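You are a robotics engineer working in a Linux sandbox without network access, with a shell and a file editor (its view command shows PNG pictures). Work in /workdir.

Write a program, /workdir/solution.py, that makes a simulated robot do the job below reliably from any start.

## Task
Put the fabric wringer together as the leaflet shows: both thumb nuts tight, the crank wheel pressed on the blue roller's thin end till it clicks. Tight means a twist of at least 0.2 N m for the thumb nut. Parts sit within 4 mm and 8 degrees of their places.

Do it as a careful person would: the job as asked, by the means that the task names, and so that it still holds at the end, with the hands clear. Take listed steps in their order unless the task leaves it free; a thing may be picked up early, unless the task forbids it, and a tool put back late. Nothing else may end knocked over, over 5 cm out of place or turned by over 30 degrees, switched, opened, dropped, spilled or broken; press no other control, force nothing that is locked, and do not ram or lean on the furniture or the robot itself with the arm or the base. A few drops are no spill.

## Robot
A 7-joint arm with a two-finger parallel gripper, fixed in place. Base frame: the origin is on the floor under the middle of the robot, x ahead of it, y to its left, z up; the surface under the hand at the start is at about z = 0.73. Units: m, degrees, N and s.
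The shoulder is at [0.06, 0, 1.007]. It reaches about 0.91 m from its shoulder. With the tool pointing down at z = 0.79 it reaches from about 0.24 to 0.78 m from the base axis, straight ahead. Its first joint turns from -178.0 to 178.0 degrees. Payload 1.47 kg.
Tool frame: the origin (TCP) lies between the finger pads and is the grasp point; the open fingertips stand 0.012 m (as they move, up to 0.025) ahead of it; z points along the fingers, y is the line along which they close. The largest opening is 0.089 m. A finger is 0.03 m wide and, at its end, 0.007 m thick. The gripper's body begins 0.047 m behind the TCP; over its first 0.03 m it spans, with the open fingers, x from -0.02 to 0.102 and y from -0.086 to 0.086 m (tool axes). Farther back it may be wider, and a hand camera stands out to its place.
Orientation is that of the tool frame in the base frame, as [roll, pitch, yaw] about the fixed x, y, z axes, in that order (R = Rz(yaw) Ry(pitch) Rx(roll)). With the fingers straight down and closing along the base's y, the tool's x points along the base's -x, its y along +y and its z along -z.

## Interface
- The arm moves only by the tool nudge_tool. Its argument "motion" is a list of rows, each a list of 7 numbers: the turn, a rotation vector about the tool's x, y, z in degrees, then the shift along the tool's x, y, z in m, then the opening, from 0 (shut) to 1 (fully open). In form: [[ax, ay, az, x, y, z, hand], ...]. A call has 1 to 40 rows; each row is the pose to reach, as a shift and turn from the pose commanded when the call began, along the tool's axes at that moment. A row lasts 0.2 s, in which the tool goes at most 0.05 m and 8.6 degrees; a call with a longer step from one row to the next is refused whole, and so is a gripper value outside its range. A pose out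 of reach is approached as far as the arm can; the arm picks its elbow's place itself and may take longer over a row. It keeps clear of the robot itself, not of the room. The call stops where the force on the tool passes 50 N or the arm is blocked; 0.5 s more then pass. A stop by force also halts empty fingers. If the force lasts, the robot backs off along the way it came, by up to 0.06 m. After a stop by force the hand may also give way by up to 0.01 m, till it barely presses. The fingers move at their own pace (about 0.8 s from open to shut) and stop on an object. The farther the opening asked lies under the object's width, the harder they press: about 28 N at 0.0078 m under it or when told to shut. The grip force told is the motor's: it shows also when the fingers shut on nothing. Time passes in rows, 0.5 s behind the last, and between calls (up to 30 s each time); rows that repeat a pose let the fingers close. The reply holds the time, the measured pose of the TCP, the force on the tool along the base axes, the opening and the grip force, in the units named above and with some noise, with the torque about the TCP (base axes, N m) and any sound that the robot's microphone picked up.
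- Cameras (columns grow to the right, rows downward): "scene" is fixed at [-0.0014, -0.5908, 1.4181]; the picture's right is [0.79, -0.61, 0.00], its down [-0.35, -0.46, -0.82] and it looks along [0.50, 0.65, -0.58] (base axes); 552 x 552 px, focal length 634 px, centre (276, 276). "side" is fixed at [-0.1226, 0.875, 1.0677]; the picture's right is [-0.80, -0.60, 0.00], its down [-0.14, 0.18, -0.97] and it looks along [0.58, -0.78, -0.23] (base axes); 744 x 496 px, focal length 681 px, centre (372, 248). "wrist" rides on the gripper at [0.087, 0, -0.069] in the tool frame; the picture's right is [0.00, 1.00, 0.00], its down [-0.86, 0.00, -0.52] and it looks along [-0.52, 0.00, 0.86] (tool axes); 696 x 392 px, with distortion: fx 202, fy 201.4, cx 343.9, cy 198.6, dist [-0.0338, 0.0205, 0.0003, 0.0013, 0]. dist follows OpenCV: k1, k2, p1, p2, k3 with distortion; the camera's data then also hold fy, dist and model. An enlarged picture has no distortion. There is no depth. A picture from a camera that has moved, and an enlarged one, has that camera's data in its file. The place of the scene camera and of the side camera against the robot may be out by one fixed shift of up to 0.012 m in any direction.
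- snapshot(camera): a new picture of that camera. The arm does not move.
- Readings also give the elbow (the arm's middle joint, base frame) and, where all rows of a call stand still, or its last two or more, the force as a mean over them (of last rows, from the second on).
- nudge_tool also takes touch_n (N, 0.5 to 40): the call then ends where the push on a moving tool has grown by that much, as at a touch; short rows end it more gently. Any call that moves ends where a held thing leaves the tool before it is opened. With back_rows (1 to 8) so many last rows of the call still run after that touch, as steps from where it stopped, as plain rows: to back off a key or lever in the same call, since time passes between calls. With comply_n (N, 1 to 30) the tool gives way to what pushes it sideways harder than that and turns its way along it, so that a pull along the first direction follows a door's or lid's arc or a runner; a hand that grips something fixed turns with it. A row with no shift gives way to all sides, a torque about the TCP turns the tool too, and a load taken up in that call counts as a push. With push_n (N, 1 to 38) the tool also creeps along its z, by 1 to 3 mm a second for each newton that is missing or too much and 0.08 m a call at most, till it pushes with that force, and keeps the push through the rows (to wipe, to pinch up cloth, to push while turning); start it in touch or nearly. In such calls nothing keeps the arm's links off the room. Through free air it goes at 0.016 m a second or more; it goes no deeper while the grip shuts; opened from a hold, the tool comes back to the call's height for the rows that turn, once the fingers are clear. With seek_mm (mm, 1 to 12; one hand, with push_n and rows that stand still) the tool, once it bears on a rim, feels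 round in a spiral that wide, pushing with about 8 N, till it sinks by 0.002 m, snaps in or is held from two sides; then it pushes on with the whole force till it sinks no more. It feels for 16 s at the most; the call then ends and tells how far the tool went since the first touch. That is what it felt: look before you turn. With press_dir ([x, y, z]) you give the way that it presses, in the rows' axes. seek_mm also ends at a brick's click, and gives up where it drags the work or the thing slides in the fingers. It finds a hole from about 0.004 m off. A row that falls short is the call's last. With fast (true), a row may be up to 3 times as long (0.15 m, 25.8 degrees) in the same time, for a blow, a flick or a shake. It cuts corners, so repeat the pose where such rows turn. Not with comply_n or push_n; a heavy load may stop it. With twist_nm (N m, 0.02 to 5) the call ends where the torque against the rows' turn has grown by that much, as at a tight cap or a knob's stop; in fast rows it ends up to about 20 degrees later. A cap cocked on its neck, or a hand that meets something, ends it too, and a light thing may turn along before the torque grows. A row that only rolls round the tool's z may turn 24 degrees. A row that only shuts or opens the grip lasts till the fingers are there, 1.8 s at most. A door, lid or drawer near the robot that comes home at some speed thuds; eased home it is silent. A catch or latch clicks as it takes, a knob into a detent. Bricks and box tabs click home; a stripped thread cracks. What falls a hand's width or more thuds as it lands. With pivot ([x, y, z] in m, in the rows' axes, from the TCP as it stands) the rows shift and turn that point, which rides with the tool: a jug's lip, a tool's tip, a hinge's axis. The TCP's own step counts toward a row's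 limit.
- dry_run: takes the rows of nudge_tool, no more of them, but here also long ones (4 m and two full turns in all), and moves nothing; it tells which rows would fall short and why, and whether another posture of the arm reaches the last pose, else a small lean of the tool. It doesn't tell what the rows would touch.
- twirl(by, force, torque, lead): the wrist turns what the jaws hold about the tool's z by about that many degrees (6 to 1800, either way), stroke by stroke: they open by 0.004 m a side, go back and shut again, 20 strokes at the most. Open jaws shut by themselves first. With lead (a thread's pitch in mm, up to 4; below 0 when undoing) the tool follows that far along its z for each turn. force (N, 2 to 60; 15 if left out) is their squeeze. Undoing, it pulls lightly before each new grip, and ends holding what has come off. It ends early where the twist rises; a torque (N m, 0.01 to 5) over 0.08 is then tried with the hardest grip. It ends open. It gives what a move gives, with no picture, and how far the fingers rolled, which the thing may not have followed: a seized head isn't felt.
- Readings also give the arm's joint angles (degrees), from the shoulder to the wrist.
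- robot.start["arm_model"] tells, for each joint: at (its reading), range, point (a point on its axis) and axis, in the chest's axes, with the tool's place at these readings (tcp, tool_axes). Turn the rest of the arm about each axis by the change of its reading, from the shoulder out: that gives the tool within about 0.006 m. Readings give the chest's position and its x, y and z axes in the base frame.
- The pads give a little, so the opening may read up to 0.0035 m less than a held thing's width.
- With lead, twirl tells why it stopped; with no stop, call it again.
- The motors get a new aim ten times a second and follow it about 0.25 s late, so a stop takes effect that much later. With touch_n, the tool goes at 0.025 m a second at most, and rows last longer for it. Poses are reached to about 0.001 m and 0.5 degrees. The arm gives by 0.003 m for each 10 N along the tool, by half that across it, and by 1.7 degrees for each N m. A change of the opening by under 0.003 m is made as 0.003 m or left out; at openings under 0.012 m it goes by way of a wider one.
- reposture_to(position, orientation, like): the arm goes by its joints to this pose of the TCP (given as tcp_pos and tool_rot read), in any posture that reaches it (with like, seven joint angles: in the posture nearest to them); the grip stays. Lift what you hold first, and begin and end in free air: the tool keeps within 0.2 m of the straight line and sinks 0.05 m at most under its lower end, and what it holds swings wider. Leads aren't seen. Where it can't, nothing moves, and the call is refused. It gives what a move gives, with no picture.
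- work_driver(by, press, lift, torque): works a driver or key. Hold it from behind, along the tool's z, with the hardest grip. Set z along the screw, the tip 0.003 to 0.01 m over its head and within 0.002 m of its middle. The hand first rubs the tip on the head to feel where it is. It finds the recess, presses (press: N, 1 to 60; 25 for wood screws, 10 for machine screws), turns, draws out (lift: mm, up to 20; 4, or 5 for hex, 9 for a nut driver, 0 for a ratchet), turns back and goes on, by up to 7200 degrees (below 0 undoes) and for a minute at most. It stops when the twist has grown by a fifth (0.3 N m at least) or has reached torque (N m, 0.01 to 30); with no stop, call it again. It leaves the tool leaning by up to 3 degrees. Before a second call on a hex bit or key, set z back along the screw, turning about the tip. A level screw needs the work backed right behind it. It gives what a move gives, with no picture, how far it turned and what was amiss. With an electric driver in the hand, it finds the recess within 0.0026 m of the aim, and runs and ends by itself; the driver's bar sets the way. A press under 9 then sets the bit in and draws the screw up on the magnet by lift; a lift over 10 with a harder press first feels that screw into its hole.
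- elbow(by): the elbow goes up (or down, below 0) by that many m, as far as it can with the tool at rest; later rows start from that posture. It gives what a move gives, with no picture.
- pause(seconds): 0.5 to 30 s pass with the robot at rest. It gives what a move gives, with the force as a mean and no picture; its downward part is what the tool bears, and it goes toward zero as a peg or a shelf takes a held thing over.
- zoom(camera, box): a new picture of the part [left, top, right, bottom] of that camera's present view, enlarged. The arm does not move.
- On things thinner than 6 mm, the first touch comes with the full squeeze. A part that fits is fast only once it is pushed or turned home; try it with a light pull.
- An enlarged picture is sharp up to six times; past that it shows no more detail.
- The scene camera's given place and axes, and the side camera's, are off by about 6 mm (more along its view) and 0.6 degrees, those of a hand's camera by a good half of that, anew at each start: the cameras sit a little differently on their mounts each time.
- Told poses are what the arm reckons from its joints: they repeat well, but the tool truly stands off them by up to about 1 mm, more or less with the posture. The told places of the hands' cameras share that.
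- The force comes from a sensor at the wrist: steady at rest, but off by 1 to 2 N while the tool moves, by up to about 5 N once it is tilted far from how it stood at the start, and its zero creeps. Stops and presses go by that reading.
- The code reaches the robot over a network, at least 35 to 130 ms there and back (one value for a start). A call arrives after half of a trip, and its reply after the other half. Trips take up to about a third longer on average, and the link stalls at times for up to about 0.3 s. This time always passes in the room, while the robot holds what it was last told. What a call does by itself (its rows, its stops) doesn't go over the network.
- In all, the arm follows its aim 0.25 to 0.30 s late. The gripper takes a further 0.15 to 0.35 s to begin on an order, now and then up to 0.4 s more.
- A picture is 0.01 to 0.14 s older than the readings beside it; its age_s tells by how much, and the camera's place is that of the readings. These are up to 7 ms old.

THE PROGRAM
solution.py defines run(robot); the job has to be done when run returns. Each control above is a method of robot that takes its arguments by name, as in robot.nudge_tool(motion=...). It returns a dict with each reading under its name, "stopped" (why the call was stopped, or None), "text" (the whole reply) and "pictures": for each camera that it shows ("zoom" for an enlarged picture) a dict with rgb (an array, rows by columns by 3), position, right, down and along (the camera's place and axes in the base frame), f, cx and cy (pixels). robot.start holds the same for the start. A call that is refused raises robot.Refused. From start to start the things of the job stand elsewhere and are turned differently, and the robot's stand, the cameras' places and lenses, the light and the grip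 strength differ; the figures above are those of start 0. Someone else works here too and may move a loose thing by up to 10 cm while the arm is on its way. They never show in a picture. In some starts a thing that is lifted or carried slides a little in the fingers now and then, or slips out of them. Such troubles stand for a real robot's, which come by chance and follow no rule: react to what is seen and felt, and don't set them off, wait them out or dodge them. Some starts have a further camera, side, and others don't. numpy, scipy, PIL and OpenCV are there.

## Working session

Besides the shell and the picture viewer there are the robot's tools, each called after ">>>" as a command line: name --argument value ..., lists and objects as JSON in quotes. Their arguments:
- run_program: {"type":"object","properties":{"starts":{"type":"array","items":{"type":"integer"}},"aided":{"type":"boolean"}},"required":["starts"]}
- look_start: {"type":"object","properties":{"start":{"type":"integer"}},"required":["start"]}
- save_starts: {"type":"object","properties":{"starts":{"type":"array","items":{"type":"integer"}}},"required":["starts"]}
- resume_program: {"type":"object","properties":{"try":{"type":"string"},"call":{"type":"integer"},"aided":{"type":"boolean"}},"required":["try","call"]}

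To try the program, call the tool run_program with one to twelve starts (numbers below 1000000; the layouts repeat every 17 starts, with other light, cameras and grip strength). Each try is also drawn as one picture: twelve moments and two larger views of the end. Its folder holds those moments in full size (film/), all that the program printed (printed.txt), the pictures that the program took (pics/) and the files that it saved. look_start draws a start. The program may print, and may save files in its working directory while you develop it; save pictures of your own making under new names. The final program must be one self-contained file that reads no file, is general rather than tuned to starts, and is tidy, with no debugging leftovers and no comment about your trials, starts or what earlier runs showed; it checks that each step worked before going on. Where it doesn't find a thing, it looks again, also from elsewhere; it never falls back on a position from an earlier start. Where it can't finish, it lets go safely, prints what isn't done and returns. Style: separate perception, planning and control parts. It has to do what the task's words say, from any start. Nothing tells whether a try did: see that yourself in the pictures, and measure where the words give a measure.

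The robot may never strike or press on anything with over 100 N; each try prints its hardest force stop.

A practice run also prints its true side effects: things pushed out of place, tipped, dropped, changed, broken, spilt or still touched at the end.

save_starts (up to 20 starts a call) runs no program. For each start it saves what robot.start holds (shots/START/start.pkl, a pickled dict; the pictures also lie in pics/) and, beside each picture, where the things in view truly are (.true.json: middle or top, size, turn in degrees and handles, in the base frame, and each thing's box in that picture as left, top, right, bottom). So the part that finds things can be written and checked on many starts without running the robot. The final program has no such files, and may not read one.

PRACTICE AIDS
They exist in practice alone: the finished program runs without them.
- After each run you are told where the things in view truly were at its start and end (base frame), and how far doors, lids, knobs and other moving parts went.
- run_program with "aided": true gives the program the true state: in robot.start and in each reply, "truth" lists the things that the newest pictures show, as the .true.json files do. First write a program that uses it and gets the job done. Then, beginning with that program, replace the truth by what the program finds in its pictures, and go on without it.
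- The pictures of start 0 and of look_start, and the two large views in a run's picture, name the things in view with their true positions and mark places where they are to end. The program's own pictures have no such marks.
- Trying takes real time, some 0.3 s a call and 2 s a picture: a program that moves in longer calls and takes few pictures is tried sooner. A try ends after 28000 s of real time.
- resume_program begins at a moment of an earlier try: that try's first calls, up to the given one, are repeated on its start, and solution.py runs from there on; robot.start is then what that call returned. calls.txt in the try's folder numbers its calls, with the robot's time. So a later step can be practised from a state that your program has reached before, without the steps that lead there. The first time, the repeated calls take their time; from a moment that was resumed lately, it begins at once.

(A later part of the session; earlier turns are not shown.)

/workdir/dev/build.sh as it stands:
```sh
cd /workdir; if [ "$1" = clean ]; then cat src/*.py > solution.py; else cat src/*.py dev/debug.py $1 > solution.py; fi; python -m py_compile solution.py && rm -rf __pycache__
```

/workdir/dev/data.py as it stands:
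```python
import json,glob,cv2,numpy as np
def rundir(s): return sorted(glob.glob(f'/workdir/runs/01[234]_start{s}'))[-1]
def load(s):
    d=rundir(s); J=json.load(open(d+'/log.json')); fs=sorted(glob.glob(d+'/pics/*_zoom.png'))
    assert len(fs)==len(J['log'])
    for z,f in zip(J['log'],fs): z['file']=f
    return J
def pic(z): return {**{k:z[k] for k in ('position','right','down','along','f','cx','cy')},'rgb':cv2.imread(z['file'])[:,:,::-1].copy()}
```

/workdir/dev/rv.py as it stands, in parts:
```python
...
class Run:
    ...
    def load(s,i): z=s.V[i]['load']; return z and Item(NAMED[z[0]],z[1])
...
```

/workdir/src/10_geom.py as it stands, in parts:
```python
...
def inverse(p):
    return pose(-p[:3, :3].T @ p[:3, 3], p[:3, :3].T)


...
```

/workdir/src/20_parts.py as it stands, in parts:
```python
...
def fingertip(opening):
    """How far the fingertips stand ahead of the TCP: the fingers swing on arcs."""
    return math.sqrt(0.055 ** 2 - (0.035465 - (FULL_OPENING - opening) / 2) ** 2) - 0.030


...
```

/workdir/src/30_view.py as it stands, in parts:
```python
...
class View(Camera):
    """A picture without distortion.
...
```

```bash
cd /workdir && cat src/70_job* dev/debug.py dev/sum.sh dev/resume.sh
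```

```text
class Assembly:
    """Fits the parts one by one, checks each, and tries again after a setback."""

    TRIES = 8
    OFFSETS = np.array([(0, 0), (0, 0), (0, 1), (0, -1), (1, 0), (-1, 0)]) * 2 * MM
    ASIDE = 0.085  # a wide part hides the frame from the hand camera unless it is held this far off
    THREAD, PITCH, TIGHT = 6 * MM, 1 * MM, 0.35
    PAN_FLOOR = 4 * MM

    def __init__(self, robot):
        self.arm = Arm(robot)
        self.bench = Bench(TABLE_HEIGHT)
        camera = HandCamera(robot, self.arm.tool)
        self.planner = Planner(Kinematics(robot.start), self.bench, camera.told[:3, 3])
        self.hand = Hand(self.arm, self.planner)
        self.scout = Scout(self.hand, camera)
        self.plan, self.hold, self.origin = None, None, None
        self.aims, self.attempt, self.frame_checked, self.fallen_in = [], 0, False, False
        self.home = None

    def persist(self, name, action):
        """Does a thing, anew after each setback, till it works or has failed too often."""
        for self.attempt in range(1, self.TRIES + 1):
            try:
                if self.attempt > 1:
                    self.hand.rise()
                return action()
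            except Setback as setback:
                print(f"{name}: {setback}")
                self.take_note(setback)
        raise Setback("given up")

    def take_note(self, setback):
        """Notes that the hand has lost its part, or else the pose at which it has failed."""
        load = self.hand.load
        if load and (isinstance(setback, Dropped) or self.arm.width < load.kind.across / 2):
            self.fallen_in = self.bench.in_frame(Item(load.kind, self.arm.tool @ load.pose))
            self.hand.load = None
        else:
            self.planner.spurned += self.aims
        self.aims = []

    def get_ready(self):
        self.scout.calibrate(self.scout.find_frame())
        self.scout.touch_base()
        self.scout.survey(LONG_KINDS + SMALL_KINDS, least=3)
        self.bench.note_layout()

    # Taking and setting down

    def approach(self, item, plan):
        """Hovers over a part and looks.  Returns whether the plan still suits what it sees."""
        self.arm.opening = plan.opening
        outlook = self.hand.free_pose(hovering(plan.pick))
        if item.kind in SMALL_KINDS and self.planner.hidden(item, outlook):
            outlook = [*self.scout.vantages(item), outlook][0]
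        before = item.pose
        self.scout.confirm(item, outlook)
        distance, angle = gap_between(before, item.pose)
        plan.pick = item.pose @ inverse(before) @ plan.pick
        return distance < 8 * MM and angle < 7 and self.planner.suits(item, plan)

    def take(self, item, planning):
        """Picks a part up as a planning function says.  Returns whether there was a way."""
        for _ in range(4):
            plan = planning(item)
            if plan is None:
                return False
            self.aims = [plan.pick]
            if self.approach(item, plan):
                self.plan = plan
                if self.origin is None or not self.bench.in_frame(item):
                    self.origin = plan.pick @ inverse(plan.grip.pose)
                self.hand.grip(item, plan)
                self.hold = Hold(self.hand.load, *self.scout.look_at_load())
                self.hand.load = self.hold.load
                if self.hold.looks[1].merit < 0.4 and self.attempt <= 3:
                    self.bench.loose.append(item)
                    self.hand.let_go()
                    raise Setback("it doesn't lie in the fingers as it should")
                self.hand.move(shifted(self.arm.aim, 0.02 * Z), stride=0.007)
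                return True
        raise Setback("the part doesn't keep still")

    def set_down(self, goal):
        """Puts the part that is in the fingers down at a pose on the mat."""
        self.hand.travel(self.hand.free_pose(shifted(goal @ inverse(self.hand.load.pose), 0.04 * Z)))
        self.hand.load, _ = self.hold.review(*self.scout.look_at_load())
        tool = goal @ inverse(self.hand.load.pose)
        self.hand.move(shifted(tool, self.arm.aim[2, 3] * Z - tool[2, 3] * Z), shifted(tool, 0.012 * Z))
        self.arm.feel(shifted(tool, -6 * MM * Z), 3, 0.002)
        self.bench.loose.append(Item(self.hand.load.kind, goal))
        self.hand.let_go()

    def fetch(self, step):
        """Gets a part for the step into the fingers, held so that it can go into its place."""
        kind = step.kind
        for _ in range(5):
            if not any(item.kind is kind for item in self.bench.loose):
                self.scout.survey([kind], first=self.bench.on_mat(self.arm.tool)[:3, 3])
            items = [item for item in self.bench.loose if item.kind is kind]
            if not items:
                raise Setback("it is nowhere to be seen")
            plans = {item: self.planner.plan_fitting(item, step) for item in items}
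            item = min(items, key=lambda i: cost_of(plans[i]) - i.merit)
            if kind is WHEEL and (stance := self.planner.plan_turning(item, step)) is not None:
                self.home = self.bench.frame if self.home is None else self.home
                self.turn_wringer(stance)
                continue
            if not plans[item] and not item.seen_closely:
                self.scout.inspect(item)
            if self.take(item, lambda i: self.planner.plan_fitting(i, step)):
                return
            if kind in SMALL_KINDS and self.take(item, self.planner.plan_shifting):
                self.plan.shifting = True
                self.set_down(self.plan.goal)
            elif dragging := self.planner.plan_dragging(item):
                self.aims = [dragging[0]]
                self.hand.drag(item, *dragging)
            else:
                self.scout.doubt(item)
                raise Setback("the hand can't get at it")
        raise Setback("it doesn't come to lie so that it can be fitted")

    # Fitting

    def tool_at(self, step, seat, rise):
        """The tool pose that holds the part that far out from its seat."""
        return self.bench.frame @ shifted(seat, rise * step.way) @ inverse(self.hand.load.pose)

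    def rise_of(self, step, seat):
        """How far out from its seat the part in the fingers is."""
        where = inverse(self.bench.frame) @ self.arm.tool @ self.hand.load.pose
        return (where[:3, 3] - seat[:3, 3]) @ step.way

    def watch_load(self, points=()):
        """Takes a picture of the load and the points.  A part that has slid is put back."""
        view, *holding = self.scout.look_at_load(points)
        self.hand.load, slid = self.hold.review(view, *holding)
        if slid and self.attempt <= 3:
            self.aims = []
            self.set_down(self.origin)
            raise Setback("it has slid in the fingers")
        return view

    def sight(self, step, seat):
        """Measures the frame and the part in the fingers in one picture."""
        view = self.watch_load(Item(step.kind, self.bench.frame @ seat).surroundings(0.05))
        if not self.scout.track_frame(view) and not self.frame_checked:
            self.aims = []
            self.set_down(self.origin)
            self.scout.refind_frame()
            self.frame_checked = True
            raise Setback("the frame didn't show where it was")

    def aim_at(self, step, seat):
        """From over the frame: brings the part to just before its entry, with a look or two."""
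        load, frame = self.hand.load, self.bench.frame
        start = max(step.entry, self.plan.drop) + 0.012
        near = self.tool_at(step, seat, start)
        lowest = apply(near @ load.pose, load.kind.skin)[:, 2].min()
        lookout = shifted(near, max(0, frame[2, 3] + FRAME.solid.bounds[1, 2] + 0.015 - lowest) * Z)
        if step.kind in (BAR, PAN):
            lookout = shifted(lookout, -self.ASIDE * frame[:3, 1] * np.sign(frame[:3, 1] @ frame[:3, 3]))
        self.hand.travel(self.hand.free_pose(lookout))
        self.sight(step, seat)
        near = self.tool_at(step, seat, start)
        over = pose(near[:3, 3] * (1, 1, 0) + self.arm.aim[:3, 3] * Z, self.arm.aim[:3, :3])
        self.hand.move(over, near, stride=0.02)
        if step.kind is BAR:
            self.watch_load()
        elif step.kind is not PAN:
            self.sight(step, seat)

    def line_up(self, step):
        """Chooses the way into its place for the part in the fingers, and aims.  Returns the seat."""
        plan, goals = self.plan, [self.bench.frame @ seat for seat in step.seats]
        _, goal, drop = self.planner.best_put(None, plan.grip, goals, step.drops)
        if goal is None:
            raise Setback("the hand can't get it to its place")
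        plan.goal, plan.drop, self.aims = goal, drop, [shifted(goal @ plan.grip.pose, drop * Z)]
        seat = inverse(self.bench.frame) @ goal
        self.aim_at(step, seat)
        return seat

    def lower(self, step, seat, rise, newtons=4):
        """Goes straight on till the part is that far out from its seat, or meets something."""
        way = self.bench.frame[:3, :3] @ step.way
        target = shifted(self.arm.aim, (rise - self.rise_of(step, seat)) * way)
        self.arm.feel(target, newtons, 0.003)

    def back_off(self, step, seat, rise):
        way = self.bench.frame[:3, :3] @ step.way
        self.hand.move(shifted(self.arm.aim, (rise - self.rise_of(step, seat)) * way), stride=0.005)

    def ease_in(self, step, seat, rise):
        """Takes the part in to a depth, guided by the edges.  Returns whether it got there."""
        self.lower(step, seat, rise)
        for newtons, seek in step.nudges:
            if self.rise_of(step, seat) > rise + step.slack:
                self.arm.push(self.bench.frame[:3, :3] @ -step.way, newtons, seek)
        return self.rise_of(step, seat) < rise + step.slack

    def enter(self, step, seat, stop):
        """Gets the part past its entry and on till it is that far out from its seat."""
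        across = np.cross(step.way, Y), Y
        for number, offset in enumerate(self.OFFSETS):
            aimed, start = shifted(seat, offset @ across), max(step.entry, stop) + 5 * MM
            if number:
                self.aim_at(step, seat)
            self.hand.move(self.tool_at(step, aimed, start), stride=0.005)
            self.arm.true_up()
            stages = sorted({max(step.entry - 8 * MM - step.slack, stop), stop}, reverse=True)
            if all(self.ease_in(step, seat, rise) for rise in stages):
                return
            self.back_off(step, seat, start)
        self.set_down(self.origin)
        self.frame_checked = False
        raise Setback("it doesn't go into its place")

    def bed_pan(self):
        """Rubs the pan round with the fingertips on its floor till it drops between the ribs."""
        for radius in (5 * MM, 8 * MM):
            if not 1.2 * MM < self.scout.feel_floor() - self.PAN_FLOOR < 8 * MM:
                break
            circle = [radius * turn(Z, angle) @ X for angle in range(0, 451, 45)]
            self.arm.rub([*circle, np.zeros(3)], 4)
            self.hand.rise()
        self.hand.rise()

    def tighten(self, seat):
        """Turns the nut that sits on its stud down till it is tight."""
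        load, self.hand.load, turned = self.hand.load, None, 0
        self.arm.set_opening(NUT.across + 8 * MM)
        for _ in range(5):
            left = max(0, self.THREAD - turned / 360 * self.PITCH)
            nut = pose(apply(self.bench.frame @ seat, left * Z), turn(Z, heading(self.arm.aim[:3, 0])))
            self.hand.move(nut @ pose(self.plan.grip.pose[:3, 3], downward(0)))
            rolled, tight = self.arm.twirl(1080, self.PITCH, self.TIGHT)
            turned += rolled
            if tight and turned / 360 * self.PITCH > self.THREAD / 2:
                return
            if tight:
                self.arm.twirl(-turned - 540, -self.PITCH)
                self.arm.set_opening(0)
                self.hand.load = load
                raise Setback("it binds before it is down")
        raise Setback("it doesn't come tight")

    def press_home(self, step, seat):
        """Pushes the wheel along the roller's thin end till it clicks, and evens out the play."""
        for newtons in (4, 5, 5, 5, 5):
            if not self.arm.clicked:
                self.lower(step, seat, -0.016, newtons)
        if not self.arm.clicked:
            self.back_off(step, seat, step.entry + 4 * MM)
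            raise Setback("it doesn't click")
        self.back_off(step, seat, 0)

    def check(self, step):
        """Looks whether the part sits in its place; if it is caught on the way, it counts as loose."""
        merit, stray = self.scout.sight_fitted(step)
        if stray:
            self.bench.loose.append(stray)
            self.scout.inspect(stray)
            seat = self.bench.frame @ step.seats[0]
            distance, angle = gap_between(stray.nearest_likeness(seat), seat)
            if distance > 3 * MM or angle > 7:
                raise Setback("it doesn't sit right")
            self.bench.loose.remove(stray)
        elif merit < 0.45:
            self.scout.survey([step.kind], first=self.bench.frame[:3, 3])
            if merit < 0.25 or not self.bench.lacks(step.kind):
                raise Setback("it isn't in its place")
        self.bench.fitted.append((step.kind, step.seats[0]))
        self.origin, self.frame_checked = None, False

    def put_in(self, step):
        """Brings the part of a step from the table into its place and lets go of it."""
        if self.hand.load and self.attempt % 3 == 0:
            self.set_down(self.origin)
        elif self.hand.load and self.plan.shifting:
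            self.set_down(self.plan.goal)
        if not self.hand.load:
            self.fetch(step)
        seat = self.line_up(step)
        if step.kind is WHEEL:
            self.arm.clicked = False
            self.enter(step, seat, step.entry - 8 * MM)
            self.press_home(step, seat)
        elif step.kind is NUT:
            self.enter(step, seat, self.THREAD)
            self.tighten(seat)
        else:
            self.enter(step, seat, self.plan.drop)
            if self.plan.drop == 0 and step.kind is not PAN:
                self.arm.push(-Z, 5)
        self.hand.let_go()

    def fit(self, step):
        """Fits and checks a part.  One that has fallen into the frame may be in its place already."""
        fallen_in, self.fallen_in = self.fallen_in, False
        if not fallen_in or step.kind in (NUT, WHEEL):
            self.put_in(step)
        if step.kind is PAN:
            self.bed_pan()
        self.check(step)

    def turn_wringer(self, goal):
        """Slides the screwed-up wringer round on the mat by its top bar."""
        self.scout.refind_frame()
        handle = self.planner.wringer_handle(goal)
        self.hand.slide(self.bench.frame @ handle, goal @ handle, BAR.across)
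        self.bench.frame = self.bench.on_mat(goal)
        self.scout.refind_frame()

    def turn_back(self):
        """Turns the wringer back as it stood, drawn in by the room that the wheel takes."""
        goal = self.home @ pose(-WHEEL_ROOM * X)
        self.turn_wringer(goal)
        distance, angle = gap_between(self.bench.frame, self.home)
        if distance > 0.045 or angle > 15:
            raise Setback("it doesn't stand as before")

    def withdraw(self):
        """Sets down what is still in the fingers and takes the hand away."""
        if self.hand.load:
            self.set_down(self.origin)
        self.hand.rise()
        self.hand.travel(self.hand.free_pose(self.hand.aloft(self.arm.aim)))


def run(robot):
    assembly = Assembly(robot)
    try:
        assembly.persist("frame", assembly.get_ready)
        while len(assembly.bench.fitted) < len(LEAFLET):
            step = LEAFLET[len(assembly.bench.fitted)]
            assembly.persist(step.kind.name, functools.partial(assembly.fit, step))
        print("The wringer is assembled.")
    except Setback:
        missing = LEAFLET[len(assembly.bench.fitted):]
        print("Not fitted:", ", ".join(step.kind.name for step in missing))
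    try:
        if assembly.home is not None and not assembly.hand.load:
            assembly.persist("wringer", assembly.turn_back)
        assembly.withdraw()
    except Setback as setback:
        print(f"Withdrawing: {setback}")


# ---------------- development logging ----------------
import time as _time, pickle as _pickle, traceback as _tb, sys as _sys, os as _os
np.set_printoptions(precision=1,suppress=True,linewidth=200)
class _D: log=None; n=0; A=None; truth=None; views=[]; t=0; robot=None
def L(*a): print(f'{_D.n} {_D.t:.0f}s',*a,file=_D.log,flush=True)
_KIND={'wringer frame':FRAME,'drip pan':PAN,'blue drive roller':BLUE_ROLLER,'white roller':WHITE_ROLLER,'top bar':BAR,'brass bearing':BEARING,'pressure block':BLOCK,'red spring':SPRING,'guide rod':ROD,'thumb nut':NUT,'crank wheel':WHEEL}
class _Robot:
    def __init__(s,r): s.r=r; s.start=r.start; s.Refused=r.Refused
    def __getattr__(s,name):
        def call(**k):
            r=getattr(s.r,name)(**k); _D.n+=1; _D.t=r.get('time_s',_D.t)
            if name=='zoom':
                if 'truth' in r: _D.truth=r['truth'] if isinstance(r['truth'],list) else r['truth']['things']
                z=r['pictures']['zoom']; A=_D.A
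                _D.views.append(dict(n=_D.n,pic={q:z[q] for q in z if q!='rgb'},tool=A.arm.tool,width=A.arm.width,mount=A.scout.camera.mount,balance=A.scout.camera.balance,frame=A.bench.frame,height=A.bench.height,
                  fitted=[(q.name,p) for q,p in A.bench.fitted],loose=[(i.kind.name,i.pose,i.merit) for i in A.bench.loose],load=A.hand.load and (A.hand.load.kind.name,A.hand.load.pose),truth=_D.truth,by=_sys._getframe(3).f_code.co_name))
            odd=[l for l in r.get('text','').split('\n') if l.startswith('heard') or 'out of reach' in l]
            if (r.get('stopped') and 'as much as was asked' not in r['stopped']) or (odd and name!='dry_run'): L('  !',name,r.get('stopped'),*odd)
            if name=='dry_run' and 'every row is in reach' not in r['text']: L('  dry',r['text'][:160])
            return r
        return call
def _true(kind,near):
    c=[t for t in _D.truth or [] if _KIND.get(t['name']) is kind]
    if not c: return ''
    t=min(c,key=lambda t:np.linalg.norm(t['centre']-near)); return f"true{(t['centre']-near)*1e3} tilt{t['tilt']}"
def _wrap(cls,name,after=None,before=None):
    f=getattr(cls,name) if cls else globals()[name]
    def g(*a,**k):
        b=before(*a,**k) if before else None
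        r=f(*a,**k)
        if after: after(r,b,*a,**k)
        return r
    setattr(cls,name,g) if cls else globals().__setitem__(name,g)
def _d(a,b): m=inverse(a)@b; return f'{m[:3,3]*1e3}{rotation_vector(m[:3,:3])}'
def _tilt(T): return round(angle_between(T[:3,2],-Z))
def _fr(s):
    p=inverse(_D.A.bench.frame)@s.tool if _D.A.bench.frame is not None else s.tool
    return p[:3,3]*1e3
_wrap(Scout,'calibrate',lambda r,b,s,f:L('calib',_d(np.eye(4),s.camera.mount),s.bench.frame[:3,3]*1e3))
_wrap(Scout,'touch_base',lambda r,b,s:L('touch',_d(np.eye(4),s.camera.mount),s.bench.frame[:3,3]*1e3))
_wrap(Scout,'survey',lambda r,b,s,*a,**k:L('survey',*[f'{i.kind.name.split()[-1]}{i.merit*100:.0f}' for i in s.bench.loose]))
_wrap(Scout,'confirm',lambda r,b,s,i,o:L(' confirm',i.kind.name,f'pic{len(_D.views)-1}',_d(b,i.pose),'up',round(i.pose[2,2],2),'z',round((i.pose[2,3]-s.bench.height)*1e3,1),_true(i.kind,i.middle)),lambda s,i,o:i.pose)

def _ml(r,l,T,tag):
    mid=np.vstack(l.kind.room.hulls); mid=(mid.min(0)+mid.max(0))/2; c=[t for t in _D.truth or [] if _KIND.get(t['name']) is l.kind]; e=''
    if c: t=min(c,key=lambda t:np.linalg.norm(t['centre']-T[:3,3])); e=f"true{(apply(inverse(T),t['centre'])-apply(r.pose,mid))*1e3} tilt{t['tilt']}"
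    L('  load',f'pic{len(_D.views)-1}',round(r.merit,2),_d(pose(.015*Z),r.pose@inverse(l.pose)@pose(.015*Z)),e,tag)
_wrap(Hold,'__init__',lambda r,b,s,l,v,T,*a:_ml(s.load,l,T,f'hold {s.looks[1].merit:.2f}'))
_wrap(Hold,'review',lambda r,b,s,v,T,*a:_ml(r[0],s.load,T,'SLID' if r[1] else ''))
_wrap(None,'locate',lambda r,b,*a:L('  locate',r and (r.kind.name,round(float(r.merit),2))))
_refine=refine
def refine(item,*a,**k):
    r=_refine(item,*a,**k); _D.last=r; return r
_wrap(Scout,'track_frame',lambda r,b,s,v,*a:L('  frame',f'pic{len(_D.views)-1}',round(_D.last.merit,2),round(_D.last.share,2),_d(b,_D.last.pose)),lambda s,v,*a:s.bench.frame)
_D.rec=[]
_wrap(None,'recognise',lambda r,b,*a:_D.rec.append((len(_D.views)-1,r.merit)))
def _sf(r,b,s,st):
    per={}
    for p,m in _D.rec: per.setdefault(p,[]).append(m)
    _D.rec=[]
    L(' fitted',st.kind.name,round(r[0],2),r[1] and _d(s.bench.frame@st.seats[0],r[1].pose),*[f'pic{p}:{m[0]:.2f}/{max(m[1:]):.2f}' for p,m in per.items()],_true(st.kind,apply(s.bench.frame@st.seats[0],st.kind.solid.middle)))
_wrap(Scout,'sight_fitted',_sf)
_wrap(Arm,'feel',lambda r,b,s,t,*a:L('  feel',r,'from',b[0],'at',_fr(s),'off',_D.A.bench.frame[:3,:3].T@(s.tool[:3,3]-t[:3,3])*1e3,'F',s.force-b[1],'T',np.round((s.torque-b[2])*100),'w',s.width),lambda s,t,*a:(_D.A.bench.frame[:3,:3].T@(s.tool[:3,3]-s.aim[:3,3])*1e3,s.force,s.torque))
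_wrap(Arm,'push',lambda r,b,s,d,n,k=0:L('  push',n,k,s.text.split('stopped')[-1][:150].replace('\n',' ') if k else '','at',_fr(s),'F',s.force-b[0],'T',np.round((s.torque-b[1])*100),'turn',rotation_vector(s.tool[:3,:3]@b[2][:3,:3].T),'w',s.width),lambda s,*a:(s.force,s.torque,s.tool))
_wrap(Assembly,'ease_in',lambda r,b,s,st,seat,rise:L('  ease',r,round(rise*1e3,1),(apply(inverse(s.bench.frame)@s.arm.tool,s.hand.load.pose[:3,3])-seat[:3,3])*1e3))
_wrap(Arm,'twirl',lambda r,b,s,*a:L('  twirl',r,_fr(s),))
_wrap(Arm,'reposture',lambda r,b,s,*a:L('  reposture',r,s.joints))
_wrap(Hand,'grip',None,lambda s,i,p:L(' pick',i.kind.name,'cost',round(p.cost,1),'tilt',_tilt(p.pick),_tilt(p.goal@p.grip.pose),'drop',round(p.drop*1e3),'open',round(p.opening*1e3),s.arm.joints.round()))
_NAMED={k.name:k for k in [FRAME]+LONG_KINDS+SMALL_KINDS}
_D.states={}; _D.resume=None
def _items(l): return [(i.kind.name,i.pose,i.merit) for i in l]
def _state(A):
    b=A.bench; c=A.scout.camera
    return dict(start=_D.start,tool0=_D.tool0,mount=c.mount,balance=c.balance,bench={k:v for k,v in b.__dict__.items() if k not in('fitted','loose','cradles')},
      fitted=[(k.name,p) for k,p in b.fitted],loose=_items(b.loose),doubted=_items(A.scout.doubted),
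      cradles=[(next(k.name for k in LONG_KINDS if k.cradle is s),p) for s,p in b.cradles],aim=A.arm.aim,opening=A.arm.opening)
def _step(s,st):
    L('STEP',st.kind.name,s.attempt)
    if not s.hand.load: _D.states[_D.n]=_pickle.dumps(_state(s))
_wrap(Assembly,'fit',None,_step)
_wrap(Assembly,'take_note',None,lambda s,e:L('SETBACK',_sys.exc_info()[1],[f.name for f in _tb.extract_tb(_sys.exc_info()[2]) if f.name!='g'][1:]))
_init=Assembly.__init__
def _i(s,r):
    S=_D.resume; _D.A=s
    if S is None:
        w=r.start['pictures']['wrist']
        _D.start={k:r.start[k] for k in('arm_model','chest position','chest axes')}; _D.start['pictures']={'wrist':{k:w[k] for k in w if k!='rgb'}}
        _init(s,r); _D.tool0=s.arm.tool; return
    _D.start=S['start']; _D.tool0=S['tool0']
    r.start={**r.r.pause(seconds=0.5),**S['start']}; _D.n+=1; r.start['pictures']={'wrist':{**S['start']['pictures']['wrist'],'rgb':np.full((392,696,3),128,np.uint8)}}
    _init(s,r); c=s.scout.camera; c.told=inverse(S['tool0'])@c.lens.told; s.planner.eye=c.told[:3,3]; c.mount=S['mount']; c.balance=S['balance']
    b=s.bench; b.__dict__.update(S['bench']); b.fitted=[(_NAMED[n],p) for n,p in S['fitted']]
    b.loose,s.scout.doubted=([Item(_NAMED[n],p,m) for n,p,m in S[k]] for k in('loose','doubted'))
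    b.cradles=[(_NAMED[n].cradle,p) for n,p in S['cradles']]; s.arm.aim=S['aim']; s.arm.opening=S['opening']
    s.get_ready=lambda:None
Assembly.__init__=_i
_run=run
def run(robot):
    _D.log=open('log.txt','w'); t0=_time.time()
    try: _run(_Robot(robot))
    finally:
        _pickle.dump(_D.views,open('views.pkl','wb')); _pickle.dump(_D.states,open('states.pkl','wb')); print('real',round(_time.time()-t0),'cpu',round(_time.process_time()))
_wrap(Hand,'drag',lambda r,b,s,i,t,w:L(' drag',i.kind.name,w*1e3))
_wrap(Scout,'inspect',None,lambda s,i:L(' inspect',i.kind.name))
_wrap(Assembly,'set_down',None,lambda s,g:L(' set_down',g[:3,3]*1e3))
_wrap(Scout,'refind_frame',lambda r,b,s:L(' refind',_d(b,s.bench.frame)),lambda s:s.bench.frame)
_wrap(Scout,'feel_floor',lambda r,b,s:L('  floor',round(r*1e3,1)))
_wrap(Arm,'rub',lambda r,b,s,*a:L('  rub',_fr(s),s.force-b),lambda s,*a:s.force)
_wrap(Assembly,'turn_wringer',lambda r,b,s,g:L(' turned',_d(g,s.bench.frame),_true(FRAME,s.bench.frame[:3,3]+.08*Z)))
_wrap(None,'skew',lambda r,b,*a:L('  skew',round(r,1),a,_D.A.arm.force,_D.A.arm.torque))
# usage: sum.sh 029
for d in /workdir/runs/$1_*; do echo "== $(basename $d) $(tail -1 $d/log.txt | cut -d' ' -f1-2)"; grep -E "SETBACK|SLID|set_down| drag|  ! .*(force|block|thud|crack)" $d/log.txt | cut -c1-150 | sed 's/  */ /g' | head -${2:-14}; grep -v "^real" $d/printed.txt | tail -1 | cut -c1-200; done
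cd /workdir; python - "$@" <<'X'
import sys,pickle,glob,base64
d=glob.glob(f'/workdir/runs/{sys.argv[1]}')[0]; S=pickle.load(open(d+'/states.pkl','rb')); n=int(sys.argv[2])
open('dev/_resume.py','w').write(f"\nimport base64\n_D.resume=_pickle.loads(base64.b64decode({base64.b64encode(S[n])!r})); _D.n={n}\n"+(open(sys.argv[3]).read() if len(sys.argv)>3 else ''))
X
bash dev/build.sh dev/_resume.py
```

```bash
cd /workdir && cat dev/x1.py; ls runs/034_start32 runs/034_start32/pics; cat runs/034_start32/printed.txt | head -40; cat dev/p1.py dev/ed.py
```

```text
def run(robot):
    arm=Arm(robot); print(arm.tool, arm.width)
    arm.opening=0.035
    for k in range(3):
        r=arm.feel(shifted(arm.aim,-0.026*Z),4); arm.rest(); print(r,arm.tool[:3,3],arm.force,arm.torque,arm.width,arm.joints)
        if r: break
    for c in robot.start.get('pictures',{}): pass
    for c in ('scene','side'):
        try:
            p=robot.snapshot(camera=c)['pictures'][c]; v=View(p); x,y=v.project(arm.tool[:3,3]+.06*Z)
            robot.zoom(camera=c,box=[max(0,x-85),max(0,y-85),x+85,y+85])
        except Exception as e: print(c,e)
runs/034_start32:
calls.txt
film
film.png
pics
printed.txt
solution.py

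runs/034_start32/pics:
436_zoom.json
436_zoom.png
441_scene.json
441_scene.png
442_zoom.json
442_zoom.png
443_side.json
443_side.png
444_zoom.json
444_zoom.png
[[-0.64670999  0.76260468  0.0141525   0.3127    ]
 [ 0.76257424  0.64684364 -0.00859274  0.4552    ]
 [-0.01570732  0.00523532 -0.99986293  0.8741    ]
 [ 0.          0.          0.          1.        ]] 0.0352
False [0.3122 0.4555 0.8486] [ 0.71  0.8  -0.04] [-0.13  0.12 -0.02] 0.0352 [ 32.9  20.6  30.5 114.3 -15.   48.8 -58.5]
True [0.312  0.4557 0.8403] [ 0.94  0.52 -0.19] [-0.1   0.13 -0.02] 0.0352 [ 33.1  21.5  30.2 114.6 -15.7  47.8 -58. ]
exec(open('/workdir/dev/lib.py').read())
PP=pickle.load(open('/workdir/dev/poses.pkl','rb')); Ms=pickle.load(open('/workdir/dev/mounts.pkl','rb'))
def tilt(T): return angle_between(T[:3,2],-Z)
def world(s):
    J=load(s); st=pickle.load(open(f'/workdir/shots/{s}/start.pkl','rb')); B=Bench(.739); B.place_frame(truepose(J['truth'][0]),.739); M=np.array(J['M'])
    for t in J['truth'][1:]:
        k=KIND[t['name']]; p=truepose(t)
        if k.patch is None and t['tilt']:
            R=M[:3,:3]@turn(Y,-t['tilt']); p=pose(np.array(t['centre'])-R@k.solid.middle,R); p[2,3]+=0.73-apply(p,k.skin)[:,2].min()
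        B.loose.append(Item(k,p))
    B.note_layout(); return B,Planner(Kinematics(st),B,np.array([.087,0,-.069]))
if __name__=='__main__':
  for s in map(int,sys.argv[1:]):
    B,P=world(s); out=[]; t0=time.time()
    for step in LEAFLET:
        k=step.kind; txt=k.name.split()[-1][:3]
        items=[i for i in B.loose if i.kind is k]
        for rnd in range(4):
            plans=[(P.plan_fitting(i,step),i) for i in items]; good=[p for p in plans if p[0]]
            if good: break
            i=items[0]; sp=P.plan_shifting(i) if k.patch is None else None
            if not sp: break
            txt+=f'<shift {sp.cost:.1f} t{tilt(sp.pick):.0f}>{tilt(sp.goal@sp.grip.pose):.0f}>'; i.pose=sp.goal
        if not good: out.append(txt+' NONE'); B.loose.remove(items[0]); B.fitted.append((k,step.seats[0])); continue
        p,i=min(good,key=lambda p:p[0].cost); a,b=tilt(p.pick),tilt(p.goal@p.grip.pose)
        out.append(f'{txt}{p.cost:.1f}'+(f'(t{a:.0f}>{b:.0f})' if a+b>1 else '')+(f'd{p.drop*1e3:.0f}' if k in(ROD,) or(k is BLOCK and p.drop) else '')+('n' if p.opening-p.grip.width<.01 else ''))
        B.loose.remove(i); B.fitted.append((k,step.seats[0]))
    print(s,f'{time.time()-t0:.0f}s',*out,flush=True)
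import glob
def sub(prefix,old,new,count=1):
    f=glob.glob(f'/workdir/src/{prefix}*')[0]; s=open(f).read()
    assert s.count(old)>=1,(f,old[:70]); assert count==0 or s.count(old)==count,(f,'count',s.count(old),old[:70])
    open(f,'w').write(s.replace(old,new))
def redo(prefix,start,end,new):
    """replace from the line starting with start up to (not including) end"""
    f=glob.glob(f'/workdir/src/{prefix}*')[0]; s=open(f).read()
    assert s.count(start)==1,(f,s.count(start),start); i=s.index(start); j=len(s) if end is None else s.index(end,i+1)
    open(f,'w').write(s[:i]+new+s[j:])
```

View /workdir/runs/034_start32/pics/442_zoom.png

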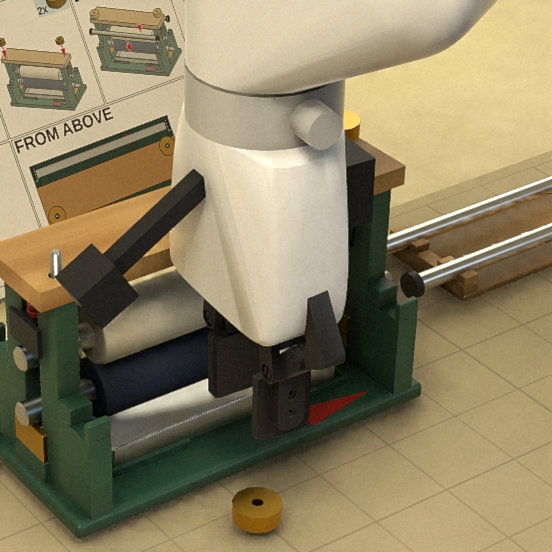

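View /workdir/runs/034_start32/pics/444_zoom.png

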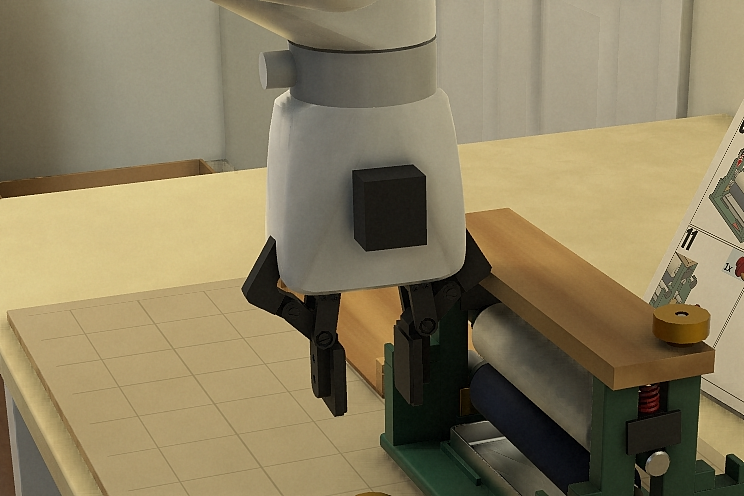

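```bash
cd /workdir && cat dev/lib.py | head -40; cat > dev/kn.py <<'X'
exec(open('/workdir/dev/lib.py').read())
import json
from PIL import Image
J=json.load(open('runs/034_start32/pics/444_zoom.json')); print(J)
rgb=np.array(Image.open('runs/034_start32/pics/444_zoom.png').convert('RGB'))
J['rgb']=rgb
v=View(J)
T=np.array([[-0.64670999,0.76260468,0.0141525,0.312],[0.76257424,0.64684364,-0.00859274,0.4557],[-0.01570732,0.00523532,-0.99986293,0.8403],[0,0,0,1]])
L=inverse(T)@v.eye
print('eye in tool',L[:3,3]*1e3)
def back(px,x):
    r=L[:3,:3]@np.array([(px[0]-v.centre[0])/v.focal,(px[1]-v.centre[1])/v.focal,1]); t=(x*1e-3-L[0,3])/r[0]; return (L[:3,3]+t*r)*1e3
big=cv2.resize(rgb[200:440,220:520],None,fx=3,fy=3,interpolation=cv2.INTER_CUBIC)
big=np.clip((big/255.)**0.55*255,0,255).astype(np.uint8)
Image.fromarray(big).save('dev/m.png')
import pickle; pickle.dump((L,v.focal,v.centre),open('dev/kn.pkl','wb'))
X
python dev/kn.py
```

```text
import sys,glob,time,pickle,json; sys.path.insert(0,'/workdir/dev')
for _f in sorted(glob.glob('/workdir/src/*.py')): exec(compile(open(_f).read(),_f,'exec'))
from data import *
np.set_printoptions(precision=2,suppress=True,linewidth=170)
KIND={'wringer frame':FRAME,'drip pan':PAN,'blue drive roller':BLUE_ROLLER,'white roller':WHITE_ROLLER,'top bar':BAR,'brass bearing':BEARING,'pressure block':BLOCK,'red spring':SPRING,'guide rod':ROD,'thumb nut':NUT,'crank wheel':WHEEL}
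def truepose(t):
    k=KIND[t['name']]
    if k in(BLUE_ROLLER,WHITE_ROLLER,ROD): R=turn(Z,t['yaw']+90)@turn(Y,90)
    else: R=turn(Z,t['yaw'])
    mid=k.solid.middle.copy()
    if k is FRAME: mid[2]=0.08
    return pose(np.array(t['centre'])-R@mid,R)
def overlay(view,sightings,gain=1.2):
    im=np.clip(view.rgb[:,:,::-1]*float(gain),0,255).astype(np.uint8).copy()
    for s in sightings:
        for p in s.trace()[1]:
            x,y=int(p[0]),int(p[1])
            if 1<=x<im.shape[1] and 0<=y<im.shape[0]: im[y,x]=(255,0,255); im[y,x-1]=(255,255,255)
    return im
def sheet(ims,cols,out='/workdir/dev/m.png',scale=1):
    if scale!=1: ims=[cv2.resize(i,None,fx=scale,fy=scale,interpolation=cv2.INTER_AREA) for i in ims]
    H=max(i.shape[0] for i in ims); W=max(i.shape[1] for i in ims); M=np.zeros(((len(ims)+cols-1)//cols*H,cols*W,3),np.uint8)
    for k,i in enumerate(ims): M[k//cols*H:k//cols*H+i.shape[0],k%cols*W:k%cols*W+i.shape[1]]=i if i.ndim==3 else i[...,None]
    cv2.imwrite(out,M)
def label(im,t): cv2.putText(im,str(t),(3,14),0,.5,(255,255,0),1); return im
{'position': [0.6956, -0.3848, 1.2214], 'right': [0.9234, 0.3839, 0.0], 'down': [0.1554, -0.3737, -0.9144], 'along': [-0.3511, 0.8443, -0.4048], 'f': 1850.6, 'cx': 431.8, 'cy': 400.3, 'age_s': 0.022}
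eye in tool [-895.01 -249.14 -368.4 ]
```

View /workdir/dev/m.png

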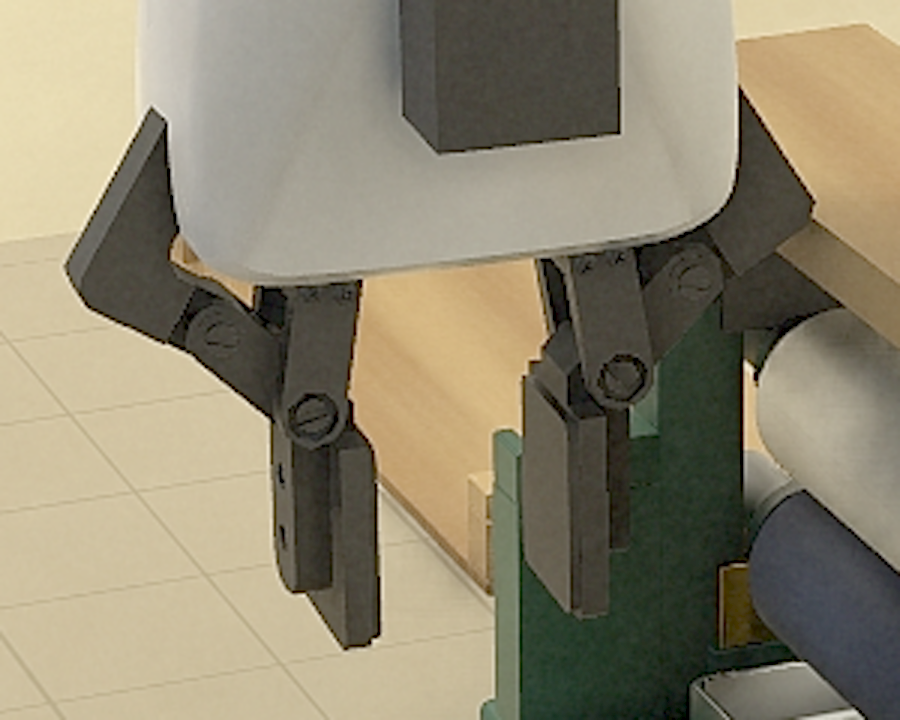

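```bash
cd /workdir && cat >> dev/kn.py <<'X'
P=lambda x,y:(220+x/3,200+y/3)
tips=[back(P(378,642),-15),back(P(580,617),-15)]; print(tips)
off=(tips[0]+tips[1])/2-np.array([-15,0,fingertip(.0352)*1e3]); print('off',off,fingertip(.0352))
for n,p,x in [('Ltop',(165,122),-5),('Lelbow',(80,285),-5),('Lelbow2',(88,303),-5),('Llow',(168,343),-5),('Ljoint',(217,331),-9),('Linner',(313,415),-17),('Rtop',(742,92),-5),('Relbow',(815,205),-5),('Rel2',(812,218),-5),('Rlow',(738,276),-5),('Rjoint',(693,276),-9),('Rinner',(623,377),-17),('Lfinger',(275,418),-9),('bodyL',(140,0),0),('bodyR',(738,60),0)]:
    print(n,back(P(*p),x)-off)
X
python dev/kn.py | tail -18
```

```text
eye in tool [-895.01 -249.14 -368.4 ]
[array([-15.  , -20.19,  26.58]), array([-15.  ,  17.52,  27.01])]
off [-0.   -1.33  2.48] 0.024313145508246897
Ltop [ -5.   -51.12 -73.6 ]
Lelbow [ -5.   -67.38 -45.88]
Lelbow2 [ -5.   -66.14 -42.43]
Llow [ -5.   -52.36 -33.36]
Ljoint [ -9.   -44.46 -36.02]
Linner [-17.   -29.82 -21.44]
Rtop [ -5.    53.3  -67.76]
Relbow [ -5.    67.07 -45.08]
Rel2 [ -5.    66.5  -42.68]
Rlow [ -5.    52.46 -33.3 ]
Rjoint [ -9.    42.65 -35.82]
Rinner [-17.    26.87 -21.44]
Lfinger [ -9.   -34.71 -18.57]
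bodyL [  0.   -53.41 -94.14]
bodyR [  0.    54.25 -72.08]
```

```bash
cd /workdir && OMP_NUM_THREADS=1 python dev/p1.py 0 1 2 3 4 5 6 7 8 > /tmp/p1_old_a.txt 2>&1 & cd /workdir && OMP_NUM_THREADS=1 python dev/p1.py 9 10 11 12 13 14 15 16 > /tmp/p1_old_b.txt 2>&1; wait; sleep 5; cat /tmp/p1_old_a.txt /tmp/p1_old_b.txt
```

```text
0 58s pan0.7 bea2.0(t15>15) bea2.2(t15>15)n rol0.4 rol0.5 blo0.7d2 blo1.8d2 spr0.4 spr<shift 1.1 t15>15>0.3 bar0.3 nut0.3 nut1.2 rod1.3(t0>40)d0 rod2.3(t0>40)d0 whe0.7(t45>52)
1 44s pan0.9 bea1.5(t15>15) bea1.4(t15>15) rol0.7 rol1.1(t10>0) blo0.7d2 blo1.6d2 spr0.5 spr0.5 bar0.5 nut0.4 nut0.4 rod3.9(t0>12)d22 rod3.0(t0>40)d0 whe1.3(t45>45)
2 45s pan0.7 bea1.5(t15>15) bea<shift 1.4 t15>15>1.7(t15>15) rol0.4 rol0.6 blo0.8d2 blo1.6d2 spr0.5 spr0.7 bar0.3 nut0.3 nut0.5 rod1.4(t0>40)d0 rod1.8(t0>40)d0 whe1.5(t45>69)
3 50s pan0.9 bea1.7 bea1.5(t15>15) rol0.7 rol1.1(t10>0) blo0.6d2 blo0.8d2 spr0.4 spr0.5 bar0.5 nut0.4 nut<shift 1.0 t15>15>0.3 rod3.9(t0>12)d22 rod3.0(t0>40)d0 whe1.3(t45>45)
4 29s pan1.0 bea1.7(t15>15) bea2.1(t15>15) rol0.7 rol1.1(t10>0) blo1.1d2 blo1.5d2n spr0.4 spr0.4 bar0.5 nut0.4 nut0.4 rod4.7(t0>12)d22 rod3.3(t10>40)d0 whe1.4(t45>45)
5 45s pan0.7 bea1.7 bea1.2(t15>15) rol0.4 rol0.4 blo0.6d2 blo1.9(t15>15)d2 spr0.3 spr1.6 bar0.3 nut0.3 nut<shift 0.7 t15>15>0.3 rod1.2(t0>40)d0 rod3.3(t0>40)d0 whe1.0(t45>52)
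6 41s pan0.8 bea1.8(t15>15) bea1.5(t15>15) rol0.6 rol0.5 blo0.8d2 blo0.8d2 spr0.3 spr0.3 bar0.3 nut0.3 nut0.3 rod2.4(t0>35)d6 rod2.5(t10>40)d0 whe1.6(t45>45)
7 45s pan0.7 bea1.8 bea1.7(t15>15) rol0.4 rol0.5 blo0.7d2 blo1.3d2 spr0.3 spr<shift 0.8 t0>0><shift 6.2 t58>32>0.3 bar0.3 nut0.5 nut0.6 rod1.3(t0>40)d0 rod3.3(t0>40)d0 whe1.0(t45>52)
8 41s pan0.9 bea1.5(t15>15) bea1.6(t15>15) rol0.7 rol1.1(t10>0) blo0.6d2 blo0.7d2 spr0.4 spr0.5 bar0.5 nut0.4 nut0.4 rod4.6(t0>12)d22 rod3.0(t0>40)d0 whe1.3(t45>45)
9 43s pan0.8 bea1.7(t15>15) bea1.2(t15>15) rol0.5 rol0.6 blo0.7d2 blo2.7(t15>15)d2 spr0.3 spr0.4 bar0.4 nut0.3 nut0.3 rod3.0(t0>35)d6 rod2.8(t0>40)d0 whe1.2(t45>52)
10 41s pan1.0 bea1.7(t15>15) bea2.3(t15>15) rol0.7 rol1.1(t10>0) blo0.7d2 blo1.2d2 spr0.4 spr0.5 bar0.5 nut0.4 nut0.5 rod4.6(t0>12)d22 rod3.3(t0>40)d0 whe1.4(t45>45)
11 50s pan0.9 bea1.5(t15>15) bea<shift 0.8 t0>0>1.5(t15>15) rol0.7 rol0.8 blo0.6d2 blo2.8(t15>15)d2n spr0.3 spr0.9 bar0.5 nut0.3 nut0.4 rod3.7(t0>13)d22 rod3.0(t0>40)d0 whe1.3(t45>45)
12 54s pan0.6 bea1.6(t15>15) bea1.5(t15>15) rol0.7 rol0.4 blo1.0d2 blo0.8d2 spr0.7 spr0.6 bar0.2 nut0.4 nut0.3 rod1.2(t0>40)d0 rod1.4(t0>40)d0 whe<shift 0.4 t0>0><shift 0.4 t0>0><shift 0.4 t0>0><shift 0.4 t0>0> NONE
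13 50s pan0.9 bea1.6(t15>15) bea1.4(t15>15) rol0.6 rol0.7 blo0.6d2 blo0.6d2 spr0.3 spr0.4 bar0.4 nut0.3 nut<shift 1.5 t15>15>0.3 rod3.6(t0>13)d22 rod2.8(t0>40)d0 whe1.3(t45>45)
14 45s pan1.0 bea1.5(t15>15) bea1.8(t15>15) rol0.7 rol1.1(t10>0) blo0.6d2 blo2.2(t15>15)d2 spr0.4 spr<shift 0.8 t15>15>0.4 bar0.5 nut0.4 nut<shift 4.7 t32>58>0.3 rod4.7(t0>12)d22 rod3.3(t10>40)d0 whe1.4(t45>45)
15 45s pan0.9 bea1.7 bea<shift 0.6 t0>0>1.6(t15>15) rol0.8 rol1.8(t20>0) blo0.6d2 blo1.5d2 spr0.4 spr0.5 bar0.6 nut0.4 nut1.1 rod4.6(t0>12)d22 rod2.5(t0>40)d0 whe1.2(t45>45)
16 49s pan0.8 bea1.7(t15>15) bea1.4(t15>15) rol0.6 rol0.5 blo0.6d2 blo0.7d2 spr0.4 spr0.4 bar0.3 nut<shift 1.2 t15>15>0.3 nut<shift 3.1 t0>57>0.3 rod3.5(t0>13)d22 rod2.8(t0>40)d0 whe1.3(t45>45)
```

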